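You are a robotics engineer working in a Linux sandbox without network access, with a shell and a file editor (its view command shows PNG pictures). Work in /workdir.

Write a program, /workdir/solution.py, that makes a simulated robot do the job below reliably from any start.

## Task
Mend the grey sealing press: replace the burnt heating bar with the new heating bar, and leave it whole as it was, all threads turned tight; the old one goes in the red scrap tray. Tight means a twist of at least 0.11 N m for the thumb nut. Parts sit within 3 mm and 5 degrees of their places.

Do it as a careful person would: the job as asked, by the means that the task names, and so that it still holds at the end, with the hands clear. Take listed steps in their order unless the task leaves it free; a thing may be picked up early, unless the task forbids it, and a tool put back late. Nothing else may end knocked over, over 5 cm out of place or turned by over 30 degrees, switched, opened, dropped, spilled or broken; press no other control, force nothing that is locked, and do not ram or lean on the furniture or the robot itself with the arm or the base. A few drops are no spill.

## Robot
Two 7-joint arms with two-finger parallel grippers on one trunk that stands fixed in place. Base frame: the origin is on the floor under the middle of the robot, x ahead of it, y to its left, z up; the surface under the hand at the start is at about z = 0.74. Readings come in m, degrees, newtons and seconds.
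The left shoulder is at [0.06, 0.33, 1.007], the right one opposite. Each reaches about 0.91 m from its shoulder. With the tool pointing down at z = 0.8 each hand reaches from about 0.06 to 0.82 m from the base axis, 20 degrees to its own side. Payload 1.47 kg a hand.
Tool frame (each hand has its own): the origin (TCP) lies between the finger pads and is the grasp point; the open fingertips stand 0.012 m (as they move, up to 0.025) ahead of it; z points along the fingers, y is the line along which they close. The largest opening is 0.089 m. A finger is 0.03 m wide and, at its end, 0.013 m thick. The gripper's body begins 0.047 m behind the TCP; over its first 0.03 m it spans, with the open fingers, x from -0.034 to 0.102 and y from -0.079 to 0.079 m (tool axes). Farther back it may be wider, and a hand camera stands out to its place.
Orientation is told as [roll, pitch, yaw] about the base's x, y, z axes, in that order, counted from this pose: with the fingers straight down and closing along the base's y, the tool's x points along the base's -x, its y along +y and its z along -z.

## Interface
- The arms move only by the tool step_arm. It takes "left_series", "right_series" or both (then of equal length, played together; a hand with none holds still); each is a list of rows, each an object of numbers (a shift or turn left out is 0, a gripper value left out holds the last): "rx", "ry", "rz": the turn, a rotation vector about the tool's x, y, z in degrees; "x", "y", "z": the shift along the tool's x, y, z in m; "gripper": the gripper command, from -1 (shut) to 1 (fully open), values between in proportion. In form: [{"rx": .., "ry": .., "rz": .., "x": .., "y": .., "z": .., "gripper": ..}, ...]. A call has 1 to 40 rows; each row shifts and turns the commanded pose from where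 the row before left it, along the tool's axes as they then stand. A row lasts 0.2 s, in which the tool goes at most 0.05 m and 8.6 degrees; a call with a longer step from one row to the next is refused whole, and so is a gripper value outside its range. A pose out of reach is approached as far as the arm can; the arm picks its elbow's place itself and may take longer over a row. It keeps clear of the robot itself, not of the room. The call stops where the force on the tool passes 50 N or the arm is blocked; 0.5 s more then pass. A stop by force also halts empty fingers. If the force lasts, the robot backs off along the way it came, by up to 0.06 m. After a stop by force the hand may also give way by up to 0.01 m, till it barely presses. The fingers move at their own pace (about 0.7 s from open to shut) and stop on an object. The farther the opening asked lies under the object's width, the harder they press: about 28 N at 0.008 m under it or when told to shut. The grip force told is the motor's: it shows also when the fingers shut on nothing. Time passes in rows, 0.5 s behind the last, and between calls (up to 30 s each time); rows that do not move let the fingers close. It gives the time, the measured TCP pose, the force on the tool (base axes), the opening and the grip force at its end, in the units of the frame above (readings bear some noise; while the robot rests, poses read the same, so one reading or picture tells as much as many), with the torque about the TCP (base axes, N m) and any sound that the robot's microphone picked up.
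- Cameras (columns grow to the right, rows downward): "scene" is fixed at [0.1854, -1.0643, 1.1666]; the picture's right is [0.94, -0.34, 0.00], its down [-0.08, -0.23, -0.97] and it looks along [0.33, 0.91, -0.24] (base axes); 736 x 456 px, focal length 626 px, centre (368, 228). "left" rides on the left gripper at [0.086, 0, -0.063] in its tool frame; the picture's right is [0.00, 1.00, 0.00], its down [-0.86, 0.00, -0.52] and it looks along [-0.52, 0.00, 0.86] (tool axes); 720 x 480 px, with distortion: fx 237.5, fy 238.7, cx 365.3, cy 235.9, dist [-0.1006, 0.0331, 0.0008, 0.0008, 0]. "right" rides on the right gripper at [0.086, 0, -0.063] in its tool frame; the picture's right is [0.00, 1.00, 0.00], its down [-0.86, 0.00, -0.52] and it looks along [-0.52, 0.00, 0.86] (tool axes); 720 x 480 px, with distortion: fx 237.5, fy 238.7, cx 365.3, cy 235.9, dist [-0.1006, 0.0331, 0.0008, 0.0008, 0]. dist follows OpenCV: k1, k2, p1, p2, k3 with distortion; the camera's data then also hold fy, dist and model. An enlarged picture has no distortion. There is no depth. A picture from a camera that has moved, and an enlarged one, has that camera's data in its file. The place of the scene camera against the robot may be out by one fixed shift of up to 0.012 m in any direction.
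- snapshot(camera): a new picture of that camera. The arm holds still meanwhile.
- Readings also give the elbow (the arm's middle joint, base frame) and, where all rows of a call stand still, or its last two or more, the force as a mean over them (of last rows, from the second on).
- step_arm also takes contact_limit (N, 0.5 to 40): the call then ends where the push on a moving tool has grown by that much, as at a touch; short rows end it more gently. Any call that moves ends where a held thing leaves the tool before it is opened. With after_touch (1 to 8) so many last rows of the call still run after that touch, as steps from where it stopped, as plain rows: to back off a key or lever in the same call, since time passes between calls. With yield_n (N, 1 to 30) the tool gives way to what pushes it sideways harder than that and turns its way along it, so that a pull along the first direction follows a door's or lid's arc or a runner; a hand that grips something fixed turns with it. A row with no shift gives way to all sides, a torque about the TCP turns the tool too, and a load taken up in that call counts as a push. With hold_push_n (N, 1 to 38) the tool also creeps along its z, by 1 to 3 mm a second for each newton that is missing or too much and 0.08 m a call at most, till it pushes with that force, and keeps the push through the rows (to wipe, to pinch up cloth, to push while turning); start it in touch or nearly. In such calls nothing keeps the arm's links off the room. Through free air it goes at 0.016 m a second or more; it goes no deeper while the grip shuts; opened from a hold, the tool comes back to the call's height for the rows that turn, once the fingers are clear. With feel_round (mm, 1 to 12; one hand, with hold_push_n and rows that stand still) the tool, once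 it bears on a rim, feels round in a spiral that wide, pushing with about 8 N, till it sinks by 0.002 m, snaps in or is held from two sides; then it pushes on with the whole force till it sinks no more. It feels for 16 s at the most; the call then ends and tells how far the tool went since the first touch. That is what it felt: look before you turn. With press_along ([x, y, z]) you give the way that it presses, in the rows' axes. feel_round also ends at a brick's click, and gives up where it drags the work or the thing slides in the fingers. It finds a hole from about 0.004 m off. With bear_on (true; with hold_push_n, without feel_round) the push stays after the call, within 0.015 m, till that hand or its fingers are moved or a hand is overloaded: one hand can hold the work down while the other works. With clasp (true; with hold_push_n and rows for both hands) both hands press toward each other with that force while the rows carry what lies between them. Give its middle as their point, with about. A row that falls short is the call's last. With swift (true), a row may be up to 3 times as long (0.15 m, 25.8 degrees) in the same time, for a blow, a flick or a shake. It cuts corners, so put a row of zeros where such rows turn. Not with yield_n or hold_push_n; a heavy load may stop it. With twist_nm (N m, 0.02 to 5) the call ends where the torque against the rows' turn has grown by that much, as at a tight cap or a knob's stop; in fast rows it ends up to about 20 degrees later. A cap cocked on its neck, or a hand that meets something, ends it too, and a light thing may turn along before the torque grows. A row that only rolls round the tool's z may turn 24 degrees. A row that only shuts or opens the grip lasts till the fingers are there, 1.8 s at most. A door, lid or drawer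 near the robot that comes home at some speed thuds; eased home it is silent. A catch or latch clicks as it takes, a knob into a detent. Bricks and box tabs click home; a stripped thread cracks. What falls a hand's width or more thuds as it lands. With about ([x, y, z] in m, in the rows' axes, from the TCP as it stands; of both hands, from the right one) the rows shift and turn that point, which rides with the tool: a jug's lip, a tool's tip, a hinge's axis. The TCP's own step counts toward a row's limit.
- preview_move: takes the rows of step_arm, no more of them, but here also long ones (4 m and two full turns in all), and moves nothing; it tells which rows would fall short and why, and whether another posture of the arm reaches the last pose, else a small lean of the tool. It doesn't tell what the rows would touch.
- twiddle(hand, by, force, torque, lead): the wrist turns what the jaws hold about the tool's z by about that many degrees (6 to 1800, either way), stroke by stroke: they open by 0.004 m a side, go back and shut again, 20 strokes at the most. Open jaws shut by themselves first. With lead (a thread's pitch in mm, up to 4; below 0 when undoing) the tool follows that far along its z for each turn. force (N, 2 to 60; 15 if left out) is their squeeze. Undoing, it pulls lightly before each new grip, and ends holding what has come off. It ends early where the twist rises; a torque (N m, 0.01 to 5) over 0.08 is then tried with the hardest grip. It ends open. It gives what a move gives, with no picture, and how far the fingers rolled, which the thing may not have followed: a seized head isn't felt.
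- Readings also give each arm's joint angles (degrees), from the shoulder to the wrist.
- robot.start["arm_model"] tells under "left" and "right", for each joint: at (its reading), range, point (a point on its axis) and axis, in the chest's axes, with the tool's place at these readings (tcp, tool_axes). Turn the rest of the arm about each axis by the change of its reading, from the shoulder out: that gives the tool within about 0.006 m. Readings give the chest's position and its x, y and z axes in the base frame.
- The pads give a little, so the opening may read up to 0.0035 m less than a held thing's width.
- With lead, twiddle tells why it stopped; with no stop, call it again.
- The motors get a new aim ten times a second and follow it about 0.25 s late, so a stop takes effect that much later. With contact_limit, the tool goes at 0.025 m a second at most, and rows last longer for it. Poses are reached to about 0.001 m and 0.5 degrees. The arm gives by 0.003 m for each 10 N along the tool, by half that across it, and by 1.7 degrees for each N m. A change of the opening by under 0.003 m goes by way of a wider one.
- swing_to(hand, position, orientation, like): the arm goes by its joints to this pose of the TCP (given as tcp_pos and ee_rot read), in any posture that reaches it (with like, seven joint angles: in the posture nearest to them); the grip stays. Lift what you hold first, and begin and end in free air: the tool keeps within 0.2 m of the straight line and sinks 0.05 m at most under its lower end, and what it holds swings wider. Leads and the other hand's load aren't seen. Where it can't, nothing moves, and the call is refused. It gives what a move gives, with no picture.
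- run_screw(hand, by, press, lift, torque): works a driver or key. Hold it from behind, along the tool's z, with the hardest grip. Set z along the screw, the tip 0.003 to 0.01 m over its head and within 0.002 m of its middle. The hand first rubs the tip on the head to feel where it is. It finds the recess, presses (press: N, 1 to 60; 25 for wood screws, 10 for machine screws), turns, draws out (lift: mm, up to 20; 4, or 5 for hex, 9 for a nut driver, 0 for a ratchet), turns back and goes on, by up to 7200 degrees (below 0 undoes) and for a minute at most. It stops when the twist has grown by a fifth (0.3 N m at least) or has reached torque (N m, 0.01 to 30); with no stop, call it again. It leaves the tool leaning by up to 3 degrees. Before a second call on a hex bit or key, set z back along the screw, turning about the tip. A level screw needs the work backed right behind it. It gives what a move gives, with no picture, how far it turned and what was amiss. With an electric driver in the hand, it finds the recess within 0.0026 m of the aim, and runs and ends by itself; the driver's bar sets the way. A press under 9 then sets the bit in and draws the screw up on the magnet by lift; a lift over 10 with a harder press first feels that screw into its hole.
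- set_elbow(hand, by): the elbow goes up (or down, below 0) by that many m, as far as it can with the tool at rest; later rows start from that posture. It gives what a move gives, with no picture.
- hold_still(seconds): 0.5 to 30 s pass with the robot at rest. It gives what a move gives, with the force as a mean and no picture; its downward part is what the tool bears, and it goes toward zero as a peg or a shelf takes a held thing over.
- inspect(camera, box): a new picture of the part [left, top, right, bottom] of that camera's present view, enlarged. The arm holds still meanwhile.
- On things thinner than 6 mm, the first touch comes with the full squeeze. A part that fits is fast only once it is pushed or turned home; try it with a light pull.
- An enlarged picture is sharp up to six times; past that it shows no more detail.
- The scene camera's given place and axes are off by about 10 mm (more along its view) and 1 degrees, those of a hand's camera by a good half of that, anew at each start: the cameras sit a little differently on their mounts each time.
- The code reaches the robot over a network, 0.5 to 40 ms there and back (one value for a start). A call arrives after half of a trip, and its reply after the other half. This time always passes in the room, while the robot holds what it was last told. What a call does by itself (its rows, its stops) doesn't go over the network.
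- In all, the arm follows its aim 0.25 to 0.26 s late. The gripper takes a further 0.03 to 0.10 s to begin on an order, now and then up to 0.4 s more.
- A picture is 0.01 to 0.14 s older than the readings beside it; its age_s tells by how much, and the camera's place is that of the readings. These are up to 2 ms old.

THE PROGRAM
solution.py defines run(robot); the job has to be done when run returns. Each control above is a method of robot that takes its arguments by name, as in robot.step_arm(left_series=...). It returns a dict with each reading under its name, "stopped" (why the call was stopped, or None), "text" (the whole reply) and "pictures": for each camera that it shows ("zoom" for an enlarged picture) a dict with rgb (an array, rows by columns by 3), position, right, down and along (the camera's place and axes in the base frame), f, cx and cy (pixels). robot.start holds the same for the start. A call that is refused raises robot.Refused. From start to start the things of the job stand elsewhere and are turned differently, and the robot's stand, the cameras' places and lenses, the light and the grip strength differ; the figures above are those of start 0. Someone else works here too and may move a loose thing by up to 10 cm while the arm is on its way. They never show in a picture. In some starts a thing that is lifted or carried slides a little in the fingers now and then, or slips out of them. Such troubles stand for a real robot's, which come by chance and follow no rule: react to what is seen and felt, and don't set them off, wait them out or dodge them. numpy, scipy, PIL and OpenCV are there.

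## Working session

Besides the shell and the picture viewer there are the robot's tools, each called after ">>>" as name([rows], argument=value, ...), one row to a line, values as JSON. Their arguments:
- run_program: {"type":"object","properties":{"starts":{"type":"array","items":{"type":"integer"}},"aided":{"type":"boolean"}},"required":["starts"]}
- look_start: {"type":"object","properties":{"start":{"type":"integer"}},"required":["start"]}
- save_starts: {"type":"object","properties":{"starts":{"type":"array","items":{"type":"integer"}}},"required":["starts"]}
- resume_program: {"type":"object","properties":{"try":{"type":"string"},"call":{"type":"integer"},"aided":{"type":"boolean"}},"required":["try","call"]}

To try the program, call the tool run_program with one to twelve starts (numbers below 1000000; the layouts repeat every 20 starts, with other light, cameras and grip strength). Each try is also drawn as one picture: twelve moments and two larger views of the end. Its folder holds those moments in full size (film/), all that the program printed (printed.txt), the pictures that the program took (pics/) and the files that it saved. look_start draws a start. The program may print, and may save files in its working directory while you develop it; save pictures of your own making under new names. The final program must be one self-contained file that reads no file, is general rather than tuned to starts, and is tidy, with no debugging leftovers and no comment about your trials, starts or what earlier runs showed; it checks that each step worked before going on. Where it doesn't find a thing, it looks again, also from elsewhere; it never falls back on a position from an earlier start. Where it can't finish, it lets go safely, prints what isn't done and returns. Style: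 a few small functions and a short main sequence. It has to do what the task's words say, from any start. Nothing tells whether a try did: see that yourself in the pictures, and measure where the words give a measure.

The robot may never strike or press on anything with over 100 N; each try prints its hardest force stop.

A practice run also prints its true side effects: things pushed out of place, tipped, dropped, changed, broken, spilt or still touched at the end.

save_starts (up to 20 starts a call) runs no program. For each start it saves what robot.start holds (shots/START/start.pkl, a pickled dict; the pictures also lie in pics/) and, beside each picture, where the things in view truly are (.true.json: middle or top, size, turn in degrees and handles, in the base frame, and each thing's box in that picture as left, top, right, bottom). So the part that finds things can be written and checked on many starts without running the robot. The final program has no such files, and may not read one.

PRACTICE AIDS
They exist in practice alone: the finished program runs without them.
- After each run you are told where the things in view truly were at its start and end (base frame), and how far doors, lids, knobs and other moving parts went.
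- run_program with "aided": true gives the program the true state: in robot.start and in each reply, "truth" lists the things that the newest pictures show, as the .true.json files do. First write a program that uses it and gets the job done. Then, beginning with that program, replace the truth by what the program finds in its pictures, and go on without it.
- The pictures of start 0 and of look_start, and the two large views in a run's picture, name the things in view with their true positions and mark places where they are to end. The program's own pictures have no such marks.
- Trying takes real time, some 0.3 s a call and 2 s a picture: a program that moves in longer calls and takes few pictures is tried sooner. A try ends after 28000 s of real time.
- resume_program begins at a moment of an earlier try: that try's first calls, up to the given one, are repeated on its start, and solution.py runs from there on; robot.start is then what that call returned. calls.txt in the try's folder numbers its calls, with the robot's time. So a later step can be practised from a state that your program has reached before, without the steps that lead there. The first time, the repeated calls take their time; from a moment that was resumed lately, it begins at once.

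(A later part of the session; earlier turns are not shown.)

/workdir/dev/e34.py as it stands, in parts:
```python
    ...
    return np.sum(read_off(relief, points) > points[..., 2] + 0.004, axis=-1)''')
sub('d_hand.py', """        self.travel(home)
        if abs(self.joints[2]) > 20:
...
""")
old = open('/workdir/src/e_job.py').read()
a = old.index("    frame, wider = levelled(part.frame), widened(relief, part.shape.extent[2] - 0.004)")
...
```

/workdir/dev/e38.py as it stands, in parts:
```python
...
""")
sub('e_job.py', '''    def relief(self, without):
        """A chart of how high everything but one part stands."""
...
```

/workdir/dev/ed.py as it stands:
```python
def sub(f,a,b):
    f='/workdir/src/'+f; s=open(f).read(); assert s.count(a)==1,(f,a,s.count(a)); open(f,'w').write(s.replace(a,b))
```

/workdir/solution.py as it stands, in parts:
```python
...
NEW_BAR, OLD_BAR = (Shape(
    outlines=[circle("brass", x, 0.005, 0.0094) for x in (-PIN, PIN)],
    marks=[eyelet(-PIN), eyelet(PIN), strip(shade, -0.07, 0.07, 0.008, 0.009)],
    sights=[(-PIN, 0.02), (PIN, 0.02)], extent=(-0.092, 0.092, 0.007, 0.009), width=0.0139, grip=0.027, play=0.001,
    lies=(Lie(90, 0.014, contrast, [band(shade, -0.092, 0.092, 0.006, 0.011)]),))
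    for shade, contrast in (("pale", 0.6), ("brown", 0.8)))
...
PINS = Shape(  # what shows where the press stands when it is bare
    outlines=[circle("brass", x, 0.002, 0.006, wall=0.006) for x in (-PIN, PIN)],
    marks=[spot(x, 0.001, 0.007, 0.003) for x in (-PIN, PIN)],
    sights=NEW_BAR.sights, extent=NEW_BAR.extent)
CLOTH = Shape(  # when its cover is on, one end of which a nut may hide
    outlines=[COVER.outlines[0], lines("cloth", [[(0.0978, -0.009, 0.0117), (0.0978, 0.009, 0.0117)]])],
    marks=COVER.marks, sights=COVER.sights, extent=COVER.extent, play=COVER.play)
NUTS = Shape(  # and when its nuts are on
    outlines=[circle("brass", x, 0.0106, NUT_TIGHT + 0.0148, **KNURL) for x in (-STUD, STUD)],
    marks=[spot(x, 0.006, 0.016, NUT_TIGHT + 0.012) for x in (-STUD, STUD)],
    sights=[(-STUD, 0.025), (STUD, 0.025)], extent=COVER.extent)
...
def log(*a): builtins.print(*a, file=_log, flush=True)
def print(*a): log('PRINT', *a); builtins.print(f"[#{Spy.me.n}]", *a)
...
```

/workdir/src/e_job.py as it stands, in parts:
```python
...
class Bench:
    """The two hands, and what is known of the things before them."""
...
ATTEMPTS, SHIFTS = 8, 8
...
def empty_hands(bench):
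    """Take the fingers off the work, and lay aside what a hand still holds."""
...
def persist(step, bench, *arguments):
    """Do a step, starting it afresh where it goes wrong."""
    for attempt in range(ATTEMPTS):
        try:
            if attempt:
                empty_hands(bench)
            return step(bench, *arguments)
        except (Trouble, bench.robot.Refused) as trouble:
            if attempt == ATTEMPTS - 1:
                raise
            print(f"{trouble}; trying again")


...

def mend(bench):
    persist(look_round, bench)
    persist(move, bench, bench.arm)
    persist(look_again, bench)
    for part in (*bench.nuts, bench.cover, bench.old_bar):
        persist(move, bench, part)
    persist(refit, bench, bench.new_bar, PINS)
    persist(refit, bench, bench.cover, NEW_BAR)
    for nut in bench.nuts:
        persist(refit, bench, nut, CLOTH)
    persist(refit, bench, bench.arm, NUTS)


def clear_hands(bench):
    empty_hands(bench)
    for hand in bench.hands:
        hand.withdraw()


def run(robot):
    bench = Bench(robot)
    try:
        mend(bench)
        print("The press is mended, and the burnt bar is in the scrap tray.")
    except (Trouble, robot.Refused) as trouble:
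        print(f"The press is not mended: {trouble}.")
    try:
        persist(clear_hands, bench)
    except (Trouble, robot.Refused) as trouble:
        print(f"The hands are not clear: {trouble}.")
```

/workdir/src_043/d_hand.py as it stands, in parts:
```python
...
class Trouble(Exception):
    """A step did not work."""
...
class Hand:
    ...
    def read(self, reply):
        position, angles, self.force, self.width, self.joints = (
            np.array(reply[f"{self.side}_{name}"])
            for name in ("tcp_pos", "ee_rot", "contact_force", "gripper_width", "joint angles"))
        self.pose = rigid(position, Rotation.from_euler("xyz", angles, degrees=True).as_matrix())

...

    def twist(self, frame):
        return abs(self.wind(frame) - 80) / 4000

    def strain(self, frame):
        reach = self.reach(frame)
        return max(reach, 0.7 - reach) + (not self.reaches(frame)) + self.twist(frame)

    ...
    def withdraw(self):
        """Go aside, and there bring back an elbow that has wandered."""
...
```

>>> run_program(starts=[1008,1000,1003,1006,1002], aided=true)

```text
start 1008: the program ran to its end; ended at 1076 s after 774 calls; force stops 0; side effects: none; picture: runs/044_start1008/film.png
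truly, at the start (base frame, m): grey press body middle [0.594, 0.074, 0.789], turned -75.0 degrees; new heating bar middle [0.433, 0.285, 0.756], turned -112.0 degrees; cloth cover middle [0.603, 0.056, 0.798], turned -75.0 degrees; press arm middle [0.599, 0.071, 0.827], turned -75.0 degrees; thumb nut middle [0.573, 0.168, 0.803], turned -75.0 degrees; thumb nut middle [0.633, -0.056, 0.803], turned -75.0 degrees; scrap tray top [0.432, 0.001, 0.744], turned -98.0 degrees; card rest middle [0.433, 0.285, 0.746], turned -112.0 degrees; yellow sample cone middle [0.437, 0.465, 0.806], turned -90.0 degrees; red scrap tray middle [0.432, 0.001, 0.751], turned -98.0 degrees; blue sample cone middle [0.513, 0.465, 0.806], turned -90.0 degrees; red sample cone middle [0.589, 0.465, 0.806], turned -90.0 degrees; cone carrier middle [0.551, 0.465, 0.782], turned -90.0 degrees; green sample cone middle [0.665, 0.465, 0.806], turned -90.0 degrees
truly, at the end (base frame, m): grey press body middle [0.594, 0.074, 0.789], turned -75.0 degrees; new heating bar middle [0.603, 0.056, 0.796], turned -75.0 degrees; cloth cover middle [0.604, 0.055, 0.798], turned -75.0 degrees; press arm middle [0.599, 0.07, 0.827], turned -75.0 degrees; thumb nut middle [0.573, 0.168, 0.803], turned -93.0 degrees; thumb nut middle [0.633, -0.056, 0.803], turned -109.0 degrees; burnt heating bar middle [0.432, 0.001, 0.748], turned -98.0 degrees; scrap tray top [0.432, 0.001, 0.744], turned -98.0 degrees; yellow sample cone middle [0.437, 0.465, 0.806], turned -90.0 degrees; blue sample cone middle [0.513, 0.465, 0.806], turned -90.0 degrees; green t-shirt middle [0.406, -0.435, 0.762]; red sample cone middle [0.589, 0.465, 0.806], turned -90.0 degrees; cone carrier middle [0.551, 0.465, 0.782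], turned -90.0 degrees; toothpick pot middle [0.426, 0.62, 0.769], turned -90.0 degrees; card rest middle [0.433, 0.286, 0.746], turned -112.0 degrees; green sample cone middle [0.665, 0.465, 0.806], turned -90.0 degrees
[#771] The press is mended, and the burnt bar is in the scrap tray.

start 1000: the program ran to its end; ended at 1150 s after 806 calls; force stops 0; side effects: none; picture: runs/044_start1000/film.png
truly, at the start (base frame, m): grey press body middle [0.619, 0.068, 0.789], turned -82.0 degrees; new heating bar middle [0.484, 0.02, 0.756], turned -79.0 degrees; cloth cover middle [0.626, 0.049, 0.798], turned -82.0 degrees; press arm middle [0.624, 0.064, 0.827], turned -82.0 degrees; thumb nut middle [0.609, 0.164, 0.803], turned -82.0 degrees; thumb nut middle [0.643, -0.066, 0.803], turned -82.0 degrees; scrap tray top [0.567, -0.23, 0.744], turned 178.0 degrees; yellow sample cone middle [0.437, 0.315, 0.806], turned -90.0 degrees; blue sample cone middle [0.513, 0.315, 0.806], turned -90.0 degrees; red sample cone middle [0.589, 0.315, 0.806], turned -90.0 degrees; cone carrier middle [0.551, 0.315, 0.782], turned -90.0 degrees; card rest middle [0.484, 0.02, 0.746], turned -79.0 degrees; green sample cone middle [0.665, 0.315, 0.806], turned -90.0 degrees; toothpick pot middle [0.426, 0.47, 0.769], turned -90.0 degrees; red scrap tray middle [0.567, -0.23, 0.751], turned 178.0 degrees
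truly, at the end (base frame, m): grey press body middle [0.618, 0.068, 0.789], turned -82.0 degrees; new heating bar middle [0.625, 0.049, 0.796], turned -82.0 degrees; cloth cover middle [0.625, 0.048, 0.798], turned -82.0 degrees; press arm middle [0.623, 0.064, 0.827], turned -82.0 degrees; thumb nut middle [0.608, 0.164, 0.803], turned -57.0 degrees; thumb nut middle [0.641, -0.066, 0.803], turned -48.0 degrees; burnt heating bar middle [0.568, -0.231, 0.748], turned -2.0 degrees; scrap tray top [0.567, -0.23, 0.744], turned 178.0 degrees; yellow sample cone middle [0.437, 0.315, 0.806], turned -90.0 degrees; toothpick pot middle [0.426, 0.47, 0.769], turned -90.0 degrees; blue sample cone middle [0.513, 0.315, 0.806], turned -90.0 degrees; green t-shirt middle [0.406, -0.585, 0.762]; red sample cone middle [0.589, 0.315, 0.806], turned -90.0 degrees; cone carrier middle [0.551, 0.315, 0.782], turned -90.0 degrees; stand plinth middle [0.587, 0.53, 0.752], turned -90.0 degrees; green sample cone middle [0.665, 0.315, 0.806], turned -90.0 degrees
[#803] The press is mended, and the burnt bar is in the scrap tray.

start 1003: the program ran to its end; ended at 1094 s after 776 calls; force stops 0; side effects: none; picture: runs/044_start1003/film.png
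truly, at the start (base frame, m): grey press body middle [0.615, -0.041, 0.789], turned -88.0 degrees; new heating bar middle [0.474, 0.069, 0.756], turned -62.0 degrees; cloth cover middle [0.619, -0.061, 0.798], turned -88.0 degrees; press arm middle [0.619, -0.046, 0.827], turned -88.0 degrees; thumb nut middle [0.616, 0.055, 0.803], turned -88.0 degrees; thumb nut middle [0.623, -0.177, 0.803], turned -88.0 degrees; scrap tray top [0.442, -0.162, 0.744], turned -59.0 degrees; blue sample cone middle [0.463, 0.315, 0.806], turned -90.0 degrees; card rest middle [0.474, 0.069, 0.746], turned -62.0 degrees; yellow sample cone middle [0.387, 0.315, 0.806], turned -90.0 degrees; red sample cone middle [0.539, 0.315, 0.806], turned -90.0 degrees; green sample cone middle [0.615, 0.315, 0.806], turned -90.0 degrees; cone carrier middle [0.501, 0.315, 0.782], turned -90.0 degrees; red scrap tray middle [0.442, -0.162, 0.751], turned -59.0 degrees; leaflet middle [0.785, -0.02, 0.873], turned -88.0 degrees
truly, at the end (base frame, m): grey press body middle [0.614, -0.041, 0.789], turned -88.0 degrees; new heating bar middle [0.619, -0.06, 0.796], turned -88.0 degrees; cloth cover middle [0.618, -0.06, 0.798], turned -88.0 degrees; press arm middle [0.618, -0.046, 0.827], turned -88.0 degrees; thumb nut middle [0.615, 0.055, 0.803], turned -151.0 degrees; thumb nut middle [0.622, -0.177, 0.803], turned -122.0 degrees; burnt heating bar middle [0.442, -0.162, 0.748], turned -59.0 degrees; scrap tray top [0.442, -0.162, 0.744], turned -59.0 degrees; yellow sample cone middle [0.387, 0.315, 0.806], turned -90.0 degrees; blue sample cone middle [0.463, 0.315, 0.806], turned -90.0 degrees; toothpick pot middle [0.376, 0.47, 0.769], turned -90.0 degrees; red sample cone middle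 [0.539, 0.315, 0.806], turned -90.0 degrees; green t-shirt middle [0.356, -0.585, 0.762]; cone carrier middle [0.501, 0.315, 0.782], turned -90.0 degrees; stand plinth middle [0.537, 0.53, 0.752], turned -90.0 degrees; green sample cone middle [0.615, 0.315, 0.806], turned -90.0 degrees
[#772] The press is mended, and the burnt bar is in the scrap tray.

start 1006: the program ran to its end; ended at 1163 s after 793 calls; force stops 0; side effects: none; picture: runs/044_start1006/film.png
truly, at the start (base frame, m): grey press body middle [0.608, 0.064, 0.789], turned -93.0 degrees; new heating bar middle [0.493, 0.186, 0.756], turned -89.0 degrees; cloth cover middle [0.611, 0.044, 0.798], turned -93.0 degrees; press arm middle [0.612, 0.059, 0.827], turned -93.0 degrees; thumb nut middle [0.616, 0.16, 0.803], turned -93.0 degrees; thumb nut middle [0.606, -0.072, 0.803], turned -93.0 degrees; scrap tray top [0.486, -0.091, 0.744], turned -88.0 degrees; yellow sample cone middle [0.487, 0.415, 0.806], turned -90.0 degrees; red scrap tray middle [0.486, -0.091, 0.751], turned -88.0 degrees; blue sample cone middle [0.563, 0.415, 0.806], turned -90.0 degrees; card rest middle [0.493, 0.186, 0.746], turned -89.0 degrees; red sample cone middle [0.639, 0.415, 0.806], turned -90.0 degrees; cone carrier middle [0.601, 0.415, 0.782], turned -90.0 degrees; green t-shirt middle [0.456, -0.485, 0.762]; green sample cone middle [0.715, 0.415, 0.806], turned -90.0 degrees; toothpick pot middle [0.476, 0.57, 0.769], turned -90.0 degrees
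truly, at the end (base frame, m): grey press body middle [0.607, 0.065, 0.789], turned -93.0 degrees; new heating bar middle [0.611, 0.045, 0.796], turned -93.0 degrees; cloth cover middle [0.609, 0.044, 0.798], turned -93.0 degrees; press arm middle [0.611, 0.06, 0.827], turned -93.0 degrees; thumb nut middle [0.615, 0.16, 0.803], turned -30.0 degrees; thumb nut middle [0.605, -0.071, 0.803], turned -69.0 degrees; burnt heating bar middle [0.486, -0.091, 0.748], turned -88.0 degrees; scrap tray top [0.486, -0.091, 0.744], turned -88.0 degrees; yellow sample cone middle [0.487, 0.415, 0.806], turned -90.0 degrees; blue sample cone middle [0.563, 0.415, 0.806], turned -90.0 degrees; green t-shirt middle [0.456, -0.485, 0.762]; toothpick pot middle [0.476, 0.57, 0.769], turned -90.0 degrees; red sample cone middle [0.639, 0.415, 0.806], turned -90.0 degrees; cone carrier middle [0.601, 0.415, 0.782], turned -90.0 degrees; green sample cone middle [0.715, 0.415, 0.806], turned -90.0 degrees; card rest middle [0.493, 0.186, 0.746], turned -89.0 degrees
[#790] The press is mended, and the burnt bar is in the scrap tray.

start 1002: the program ran to its end; ended at 1164 s after 785 calls; force stops 0; side effects: none; picture: runs/044_start1002/film.png
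truly, at the start (base frame, m): grey press body middle [0.614, -0.05, 0.789], turned -105.0 degrees; new heating bar middle [0.47, 0.267, 0.756], turned -112.0 degrees; cloth cover middle [0.613, -0.07, 0.798], turned -105.0 degrees; press arm middle [0.617, -0.056, 0.827], turned -105.0 degrees; thumb nut middle [0.643, 0.042, 0.803], turned -105.0 degrees; thumb nut middle [0.582, -0.182, 0.803], turned -105.0 degrees; scrap tray top [0.46, -0.033, 0.744], turned -87.0 degrees; card rest middle [0.47, 0.267, 0.746], turned -112.0 degrees; yellow sample cone middle [0.437, 0.415, 0.806], turned -90.0 degrees; blue sample cone middle [0.513, 0.415, 0.806], turned -90.0 degrees; green t-shirt middle [0.406, -0.485, 0.762]; red sample cone middle [0.589, 0.415, 0.806], turned -90.0 degrees; red scrap tray middle [0.46, -0.033, 0.751], turned -87.0 degrees; cone carrier middle [0.551, 0.415, 0.782], turned -90.0 degrees; red checked tea towel middle [0.643, -0.467, 0.759]; green sample cone middle [0.665, 0.415, 0.806], turned -90.0 degrees
truly, at the end (base frame, m): grey press body middle [0.613, -0.049, 0.789], turned -105.0 degrees; new heating bar middle [0.612, -0.069, 0.796], turned -106.0 degrees; cloth cover middle [0.612, -0.07, 0.798], turned -105.0 degrees; press arm middle [0.615, -0.055, 0.827], turned -105.0 degrees; thumb nut middle [0.642, 0.042, 0.803], turned -75.0 degrees; thumb nut middle [0.58, -0.182, 0.803], turned -73.0 degrees; burnt heating bar middle [0.46, -0.032, 0.748], turned -87.0 degrees; scrap tray top [0.46, -0.033, 0.744], turned -87.0 degrees; yellow sample cone middle [0.437, 0.415, 0.806], turned -90.0 degrees; blue sample cone middle [0.513, 0.415, 0.806], turned -90.0 degrees; green t-shirt middle [0.406, -0.485, 0.762];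 toothpick pot middle [0.426, 0.57, 0.769], turned -90.0 degrees; red sample cone middle [0.589, 0.415, 0.806], turned -90.0 degrees; cone carrier middle [0.551, 0.415, 0.782], turned -90.0 degrees; card rest middle [0.47, 0.267, 0.746], turned -112.0 degrees; green sample cone middle [0.665, 0.415, 0.806], turned -90.0 degrees
[#781] The press is mended, and the burnt bar is in the scrap tray.
```

```bash
cd /workdir; cp dev/final_043.py solution.py; python - <<'E'
import itertools
for run in ('043_start1008','044_start1008'):
    L=[l.split() for l in open(f'runs/{run}/calls.txt')]
    out=[];k=0
    # runs of step_arm longer than 12
    for name,g in itertools.groupby(L,key=lambda l:l[3]):
        g=list(g)
        if name=='step_arm' and len(g)>10: out.append((int(g[0][0]),int(g[-1][0]),len(g),g[0][1],g[-1][1]))
    print(run); [print('  ',o) for o in out]
E
```

```text
043_start1008
   (27, 42, 16, '33.5', '62.6')
   (74, 162, 89, '111.3', '250.8')
   (175, 269, 95, '267.7', '413.8')
   (283, 297, 15, '424.0', '453.7')
   (322, 337, 16, '474.4', '498.3')
   (504, 569, 66, '665.4', '790.5')
   (583, 627, 45, '803.7', '876.0')
   (679, 769, 91, '934.8', '1090.1')
   (797, 808, 12, '1131.7', '1158.3')
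044_start1008
   (27, 41, 15, '32.3', '61.0')
   (74, 163, 90, '107.3', '243.5')
   (176, 260, 85, '260.5', '396.3')
   (274, 288, 15, '405.6', '435.6')
   (313, 326, 14, '455.7', '477.6')
   (419, 429, 11, '555.1', '572.2')
   (480, 490, 11, '625.3', '638.2')
   (496, 583, 88, '645.6', '791.0')
   (632, 717, 86, '846.1', '987.3')
   (745, 755, 11, '1022.0', '1044.4')
```

```bash
cd /workdir/dev; python - <<'E'
from ed import sub
sub('e_job.py','''    """Do a step, starting it afresh where it goes wrong."""
    for attempt in range(ATTEMPTS):
        try:
            if attempt:
                empty_hands(bench)
            return step(bench, *arguments)
        except (Trouble, bench.robot.Refused) as trouble:
            if attempt == ATTEMPTS - 1:
                raise
            print(f"{trouble}; trying again")
''','''    """Do a step, starting it afresh where it goes wrong; returns whether it worked."""
    for attempt in range(ATTEMPTS):
        try:
            if attempt:
                empty_hands(bench)
            step(bench, *arguments)
            return True
        except (Trouble, bench.robot.Refused) as trouble:
            print(f"Setback: {trouble}.")
    return False
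''')
s=open('/workdir/src/e_job.py').read()
s=s[:s.index('def mend(bench):')]+'''def clear_hands(bench):
    empty_hands(bench)
    for hand in bench.hands:
        hand.withdraw()


def mend(bench):
    """Do the steps of the job in their order; returns those that are not done."""
    first, second = bench.nuts
    steps = [("find the things", look_round),
             ("take the arm off", move, bench.arm),
             ("measure where the press stands", look_again),
             ("take the first nut off", move, first),
             ("take the second nut off", move, second),
             ("take the cover off", move, bench.cover),
             ("lay the burnt bar in the tray", move, bench.old_bar),
             ("fit the new bar", refit, bench.new_bar, PINS),
             ("fit the cover", refit, bench.cover, NEW_BAR),
             ("screw the first nut tight", refit, first, CLOTH),
             ("screw the second nut tight", refit, second, CLOTH),
             ("fit the arm", refit, bench.arm, NUTS)]
    for number, (_, step, *arguments) in enumerate(steps):
        if not persist(step, bench, *arguments):
            return [name for name, *_ in steps[number:]]
    return []


def run(robot):
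    bench = Bench(robot)
    undone = mend(bench)
    if not persist(clear_hands, bench):
        undone.append("take the hands clear")
    print(f"Not done: {'; '.join(undone)}." if undone else "The press is mended, and the burnt bar is in the tray.")
'''
open('/workdir/src/e_job.py','w').write(s)
sub('d_hand.py','''    def twist(self, frame):
''','''    def twist(self, frame):
        """The share of the strain that comes from turning the wrist."""
''')
sub('d_hand.py','''    def strain(self, frame):
''','''    def strain(self, frame):
        """How awkward a pose is for this arm."""
''')
E
cd ..; awk 'length>120' src/*.py; ./mk.sh final; diff dev/final_043.py solution.py; cp solution.py dev/final_045.py; cp -r src src_045
# offline check of the give-up path
python - <<'E'
import importlib.util,sys
sys.dont_write_bytecode=True
sp=importlib.util.spec_from_file_location('s','/workdir/solution.py'); m=importlib.util.module_from_spec(sp); sys.modules['s']=m; sp.loader.exec_module(m)
class R:
    class Refused(Exception): pass
class B:
    def __init__(s,r): s.robot=r; s.nuts=['n1','n2']; s.arm='arm'; s.cover='cover'; s.old_bar='old'; s.new_bar='new'
m.Bench=B; log=[]
for n in ('look_round','look_again','move','empty_hands','clear_hands','refit'): setattr(m,n,lambda b,*a,n=n: log.append((n,*a[:1])))
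m.run(R); print(log)
def bad(b,p,l):
    if p=='n2': raise m.Trouble('x')
m.refit=bad; m.run(R)
E
```

```text
1420 solution.py
626a627
>         """The share of the strain that comes from turning the wrist."""
629a631
>         """How awkward a pose is for this arm."""
1332c1334
<     """Do a step, starting it afresh where it goes wrong."""
---
>     """Do a step, starting it afresh where it goes wrong; returns whether it worked."""
1337c1339,1340
<             return step(bench, *arguments)
---
>             step(bench, *arguments)
>             return True
1339,1341c1342,1343
<             if attempt == ATTEMPTS - 1:
<                 raise
<             print(f"{trouble}; trying again")
---
>             print(f"Setback: {trouble}.")
>     return False
1386,1398d1387
< def mend(bench):
<     persist(look_round, bench)
<     persist(move, bench, bench.arm)
<     persist(look_again, bench)
<     for part in (*bench.nuts, bench.cover, bench.old_bar):
<         persist(move, bench, part)
<     persist(refit, bench, bench.new_bar, PINS)
<     persist(refit, bench, bench.cover, NEW_BAR)
<     for nut in bench.nuts:
<         persist(refit, bench, nut, CLOTH)
<     persist(refit, bench, bench.arm, NUTS)
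< 
< 
1404a1394,1414
> def mend(bench):
>     """Do the steps of the job in their order; returns those that are not done."""
>     first, second = bench.nuts
>     steps = [("find the things", look_round),
>              ("take the arm off", move, bench.arm),
>              ("measure where the press stands", look_again),
>              ("take the first nut off", move, first),
>              ("take the second nut off", move, second),
>              ("take the cover off", move, bench.cover),
>              ("lay the burnt bar in the tray", move, bench.old_bar),
>              ("fit the new bar", refit, bench.new_bar, PINS),
>              ("fit the cover", refit, bench.cover, NEW_BAR),
>              ("screw the first nut tight", refit, first, CLOTH),
>              ("screw the second nut tight", refit, second, CLOTH),
>              ("fit the arm", refit, bench.arm, NUTS)]
>     for number, (_, step, *arguments) in enumerate(steps):
>         if not persist(step, bench, *arguments):
>             return [name for name, *_ in steps[number:]]
>     return []
> 
> 
1407,1415c1417,1420
<     try:
<         mend(bench)
<         print("The press is mended, and the burnt bar is in the scrap tray.")
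<     except (Trouble, robot.Refused) as trouble:
<         print(f"The press is not mended: {trouble}.")
<     try:
<         persist(clear_hands, bench)
<     except (Trouble, robot.Refused) as trouble:
<         print(f"The hands are not clear: {trouble}.")
---
>     undone = mend(bench)
>     if not persist(clear_hands, bench):
>         undone.append("take the hands clear")
>     print(f"Not done: {'; '.join(undone)}." if undone else "The press is mended, and the burnt bar is in the tray.")
The press is mended, and the burnt bar is in the tray.
[('look_round',), ('move', 'arm'), ('look_again',), ('move', 'n1'), ('move', 'n2'), ('move', 'cover'), ('move', 'old'), ('refit', 'new'), ('refit', 'cover'), ('refit', 'n1'), ('refit', 'n2'), ('refit', 'arm'), ('clear_hands',)]
Setback: x.
Setback: x.
Setback: x.
Setback: x.
Setback: x.
Setback: x.
Setback: x.
Setback: x.
Not done: screw the second nut tight; fit the arm.
```

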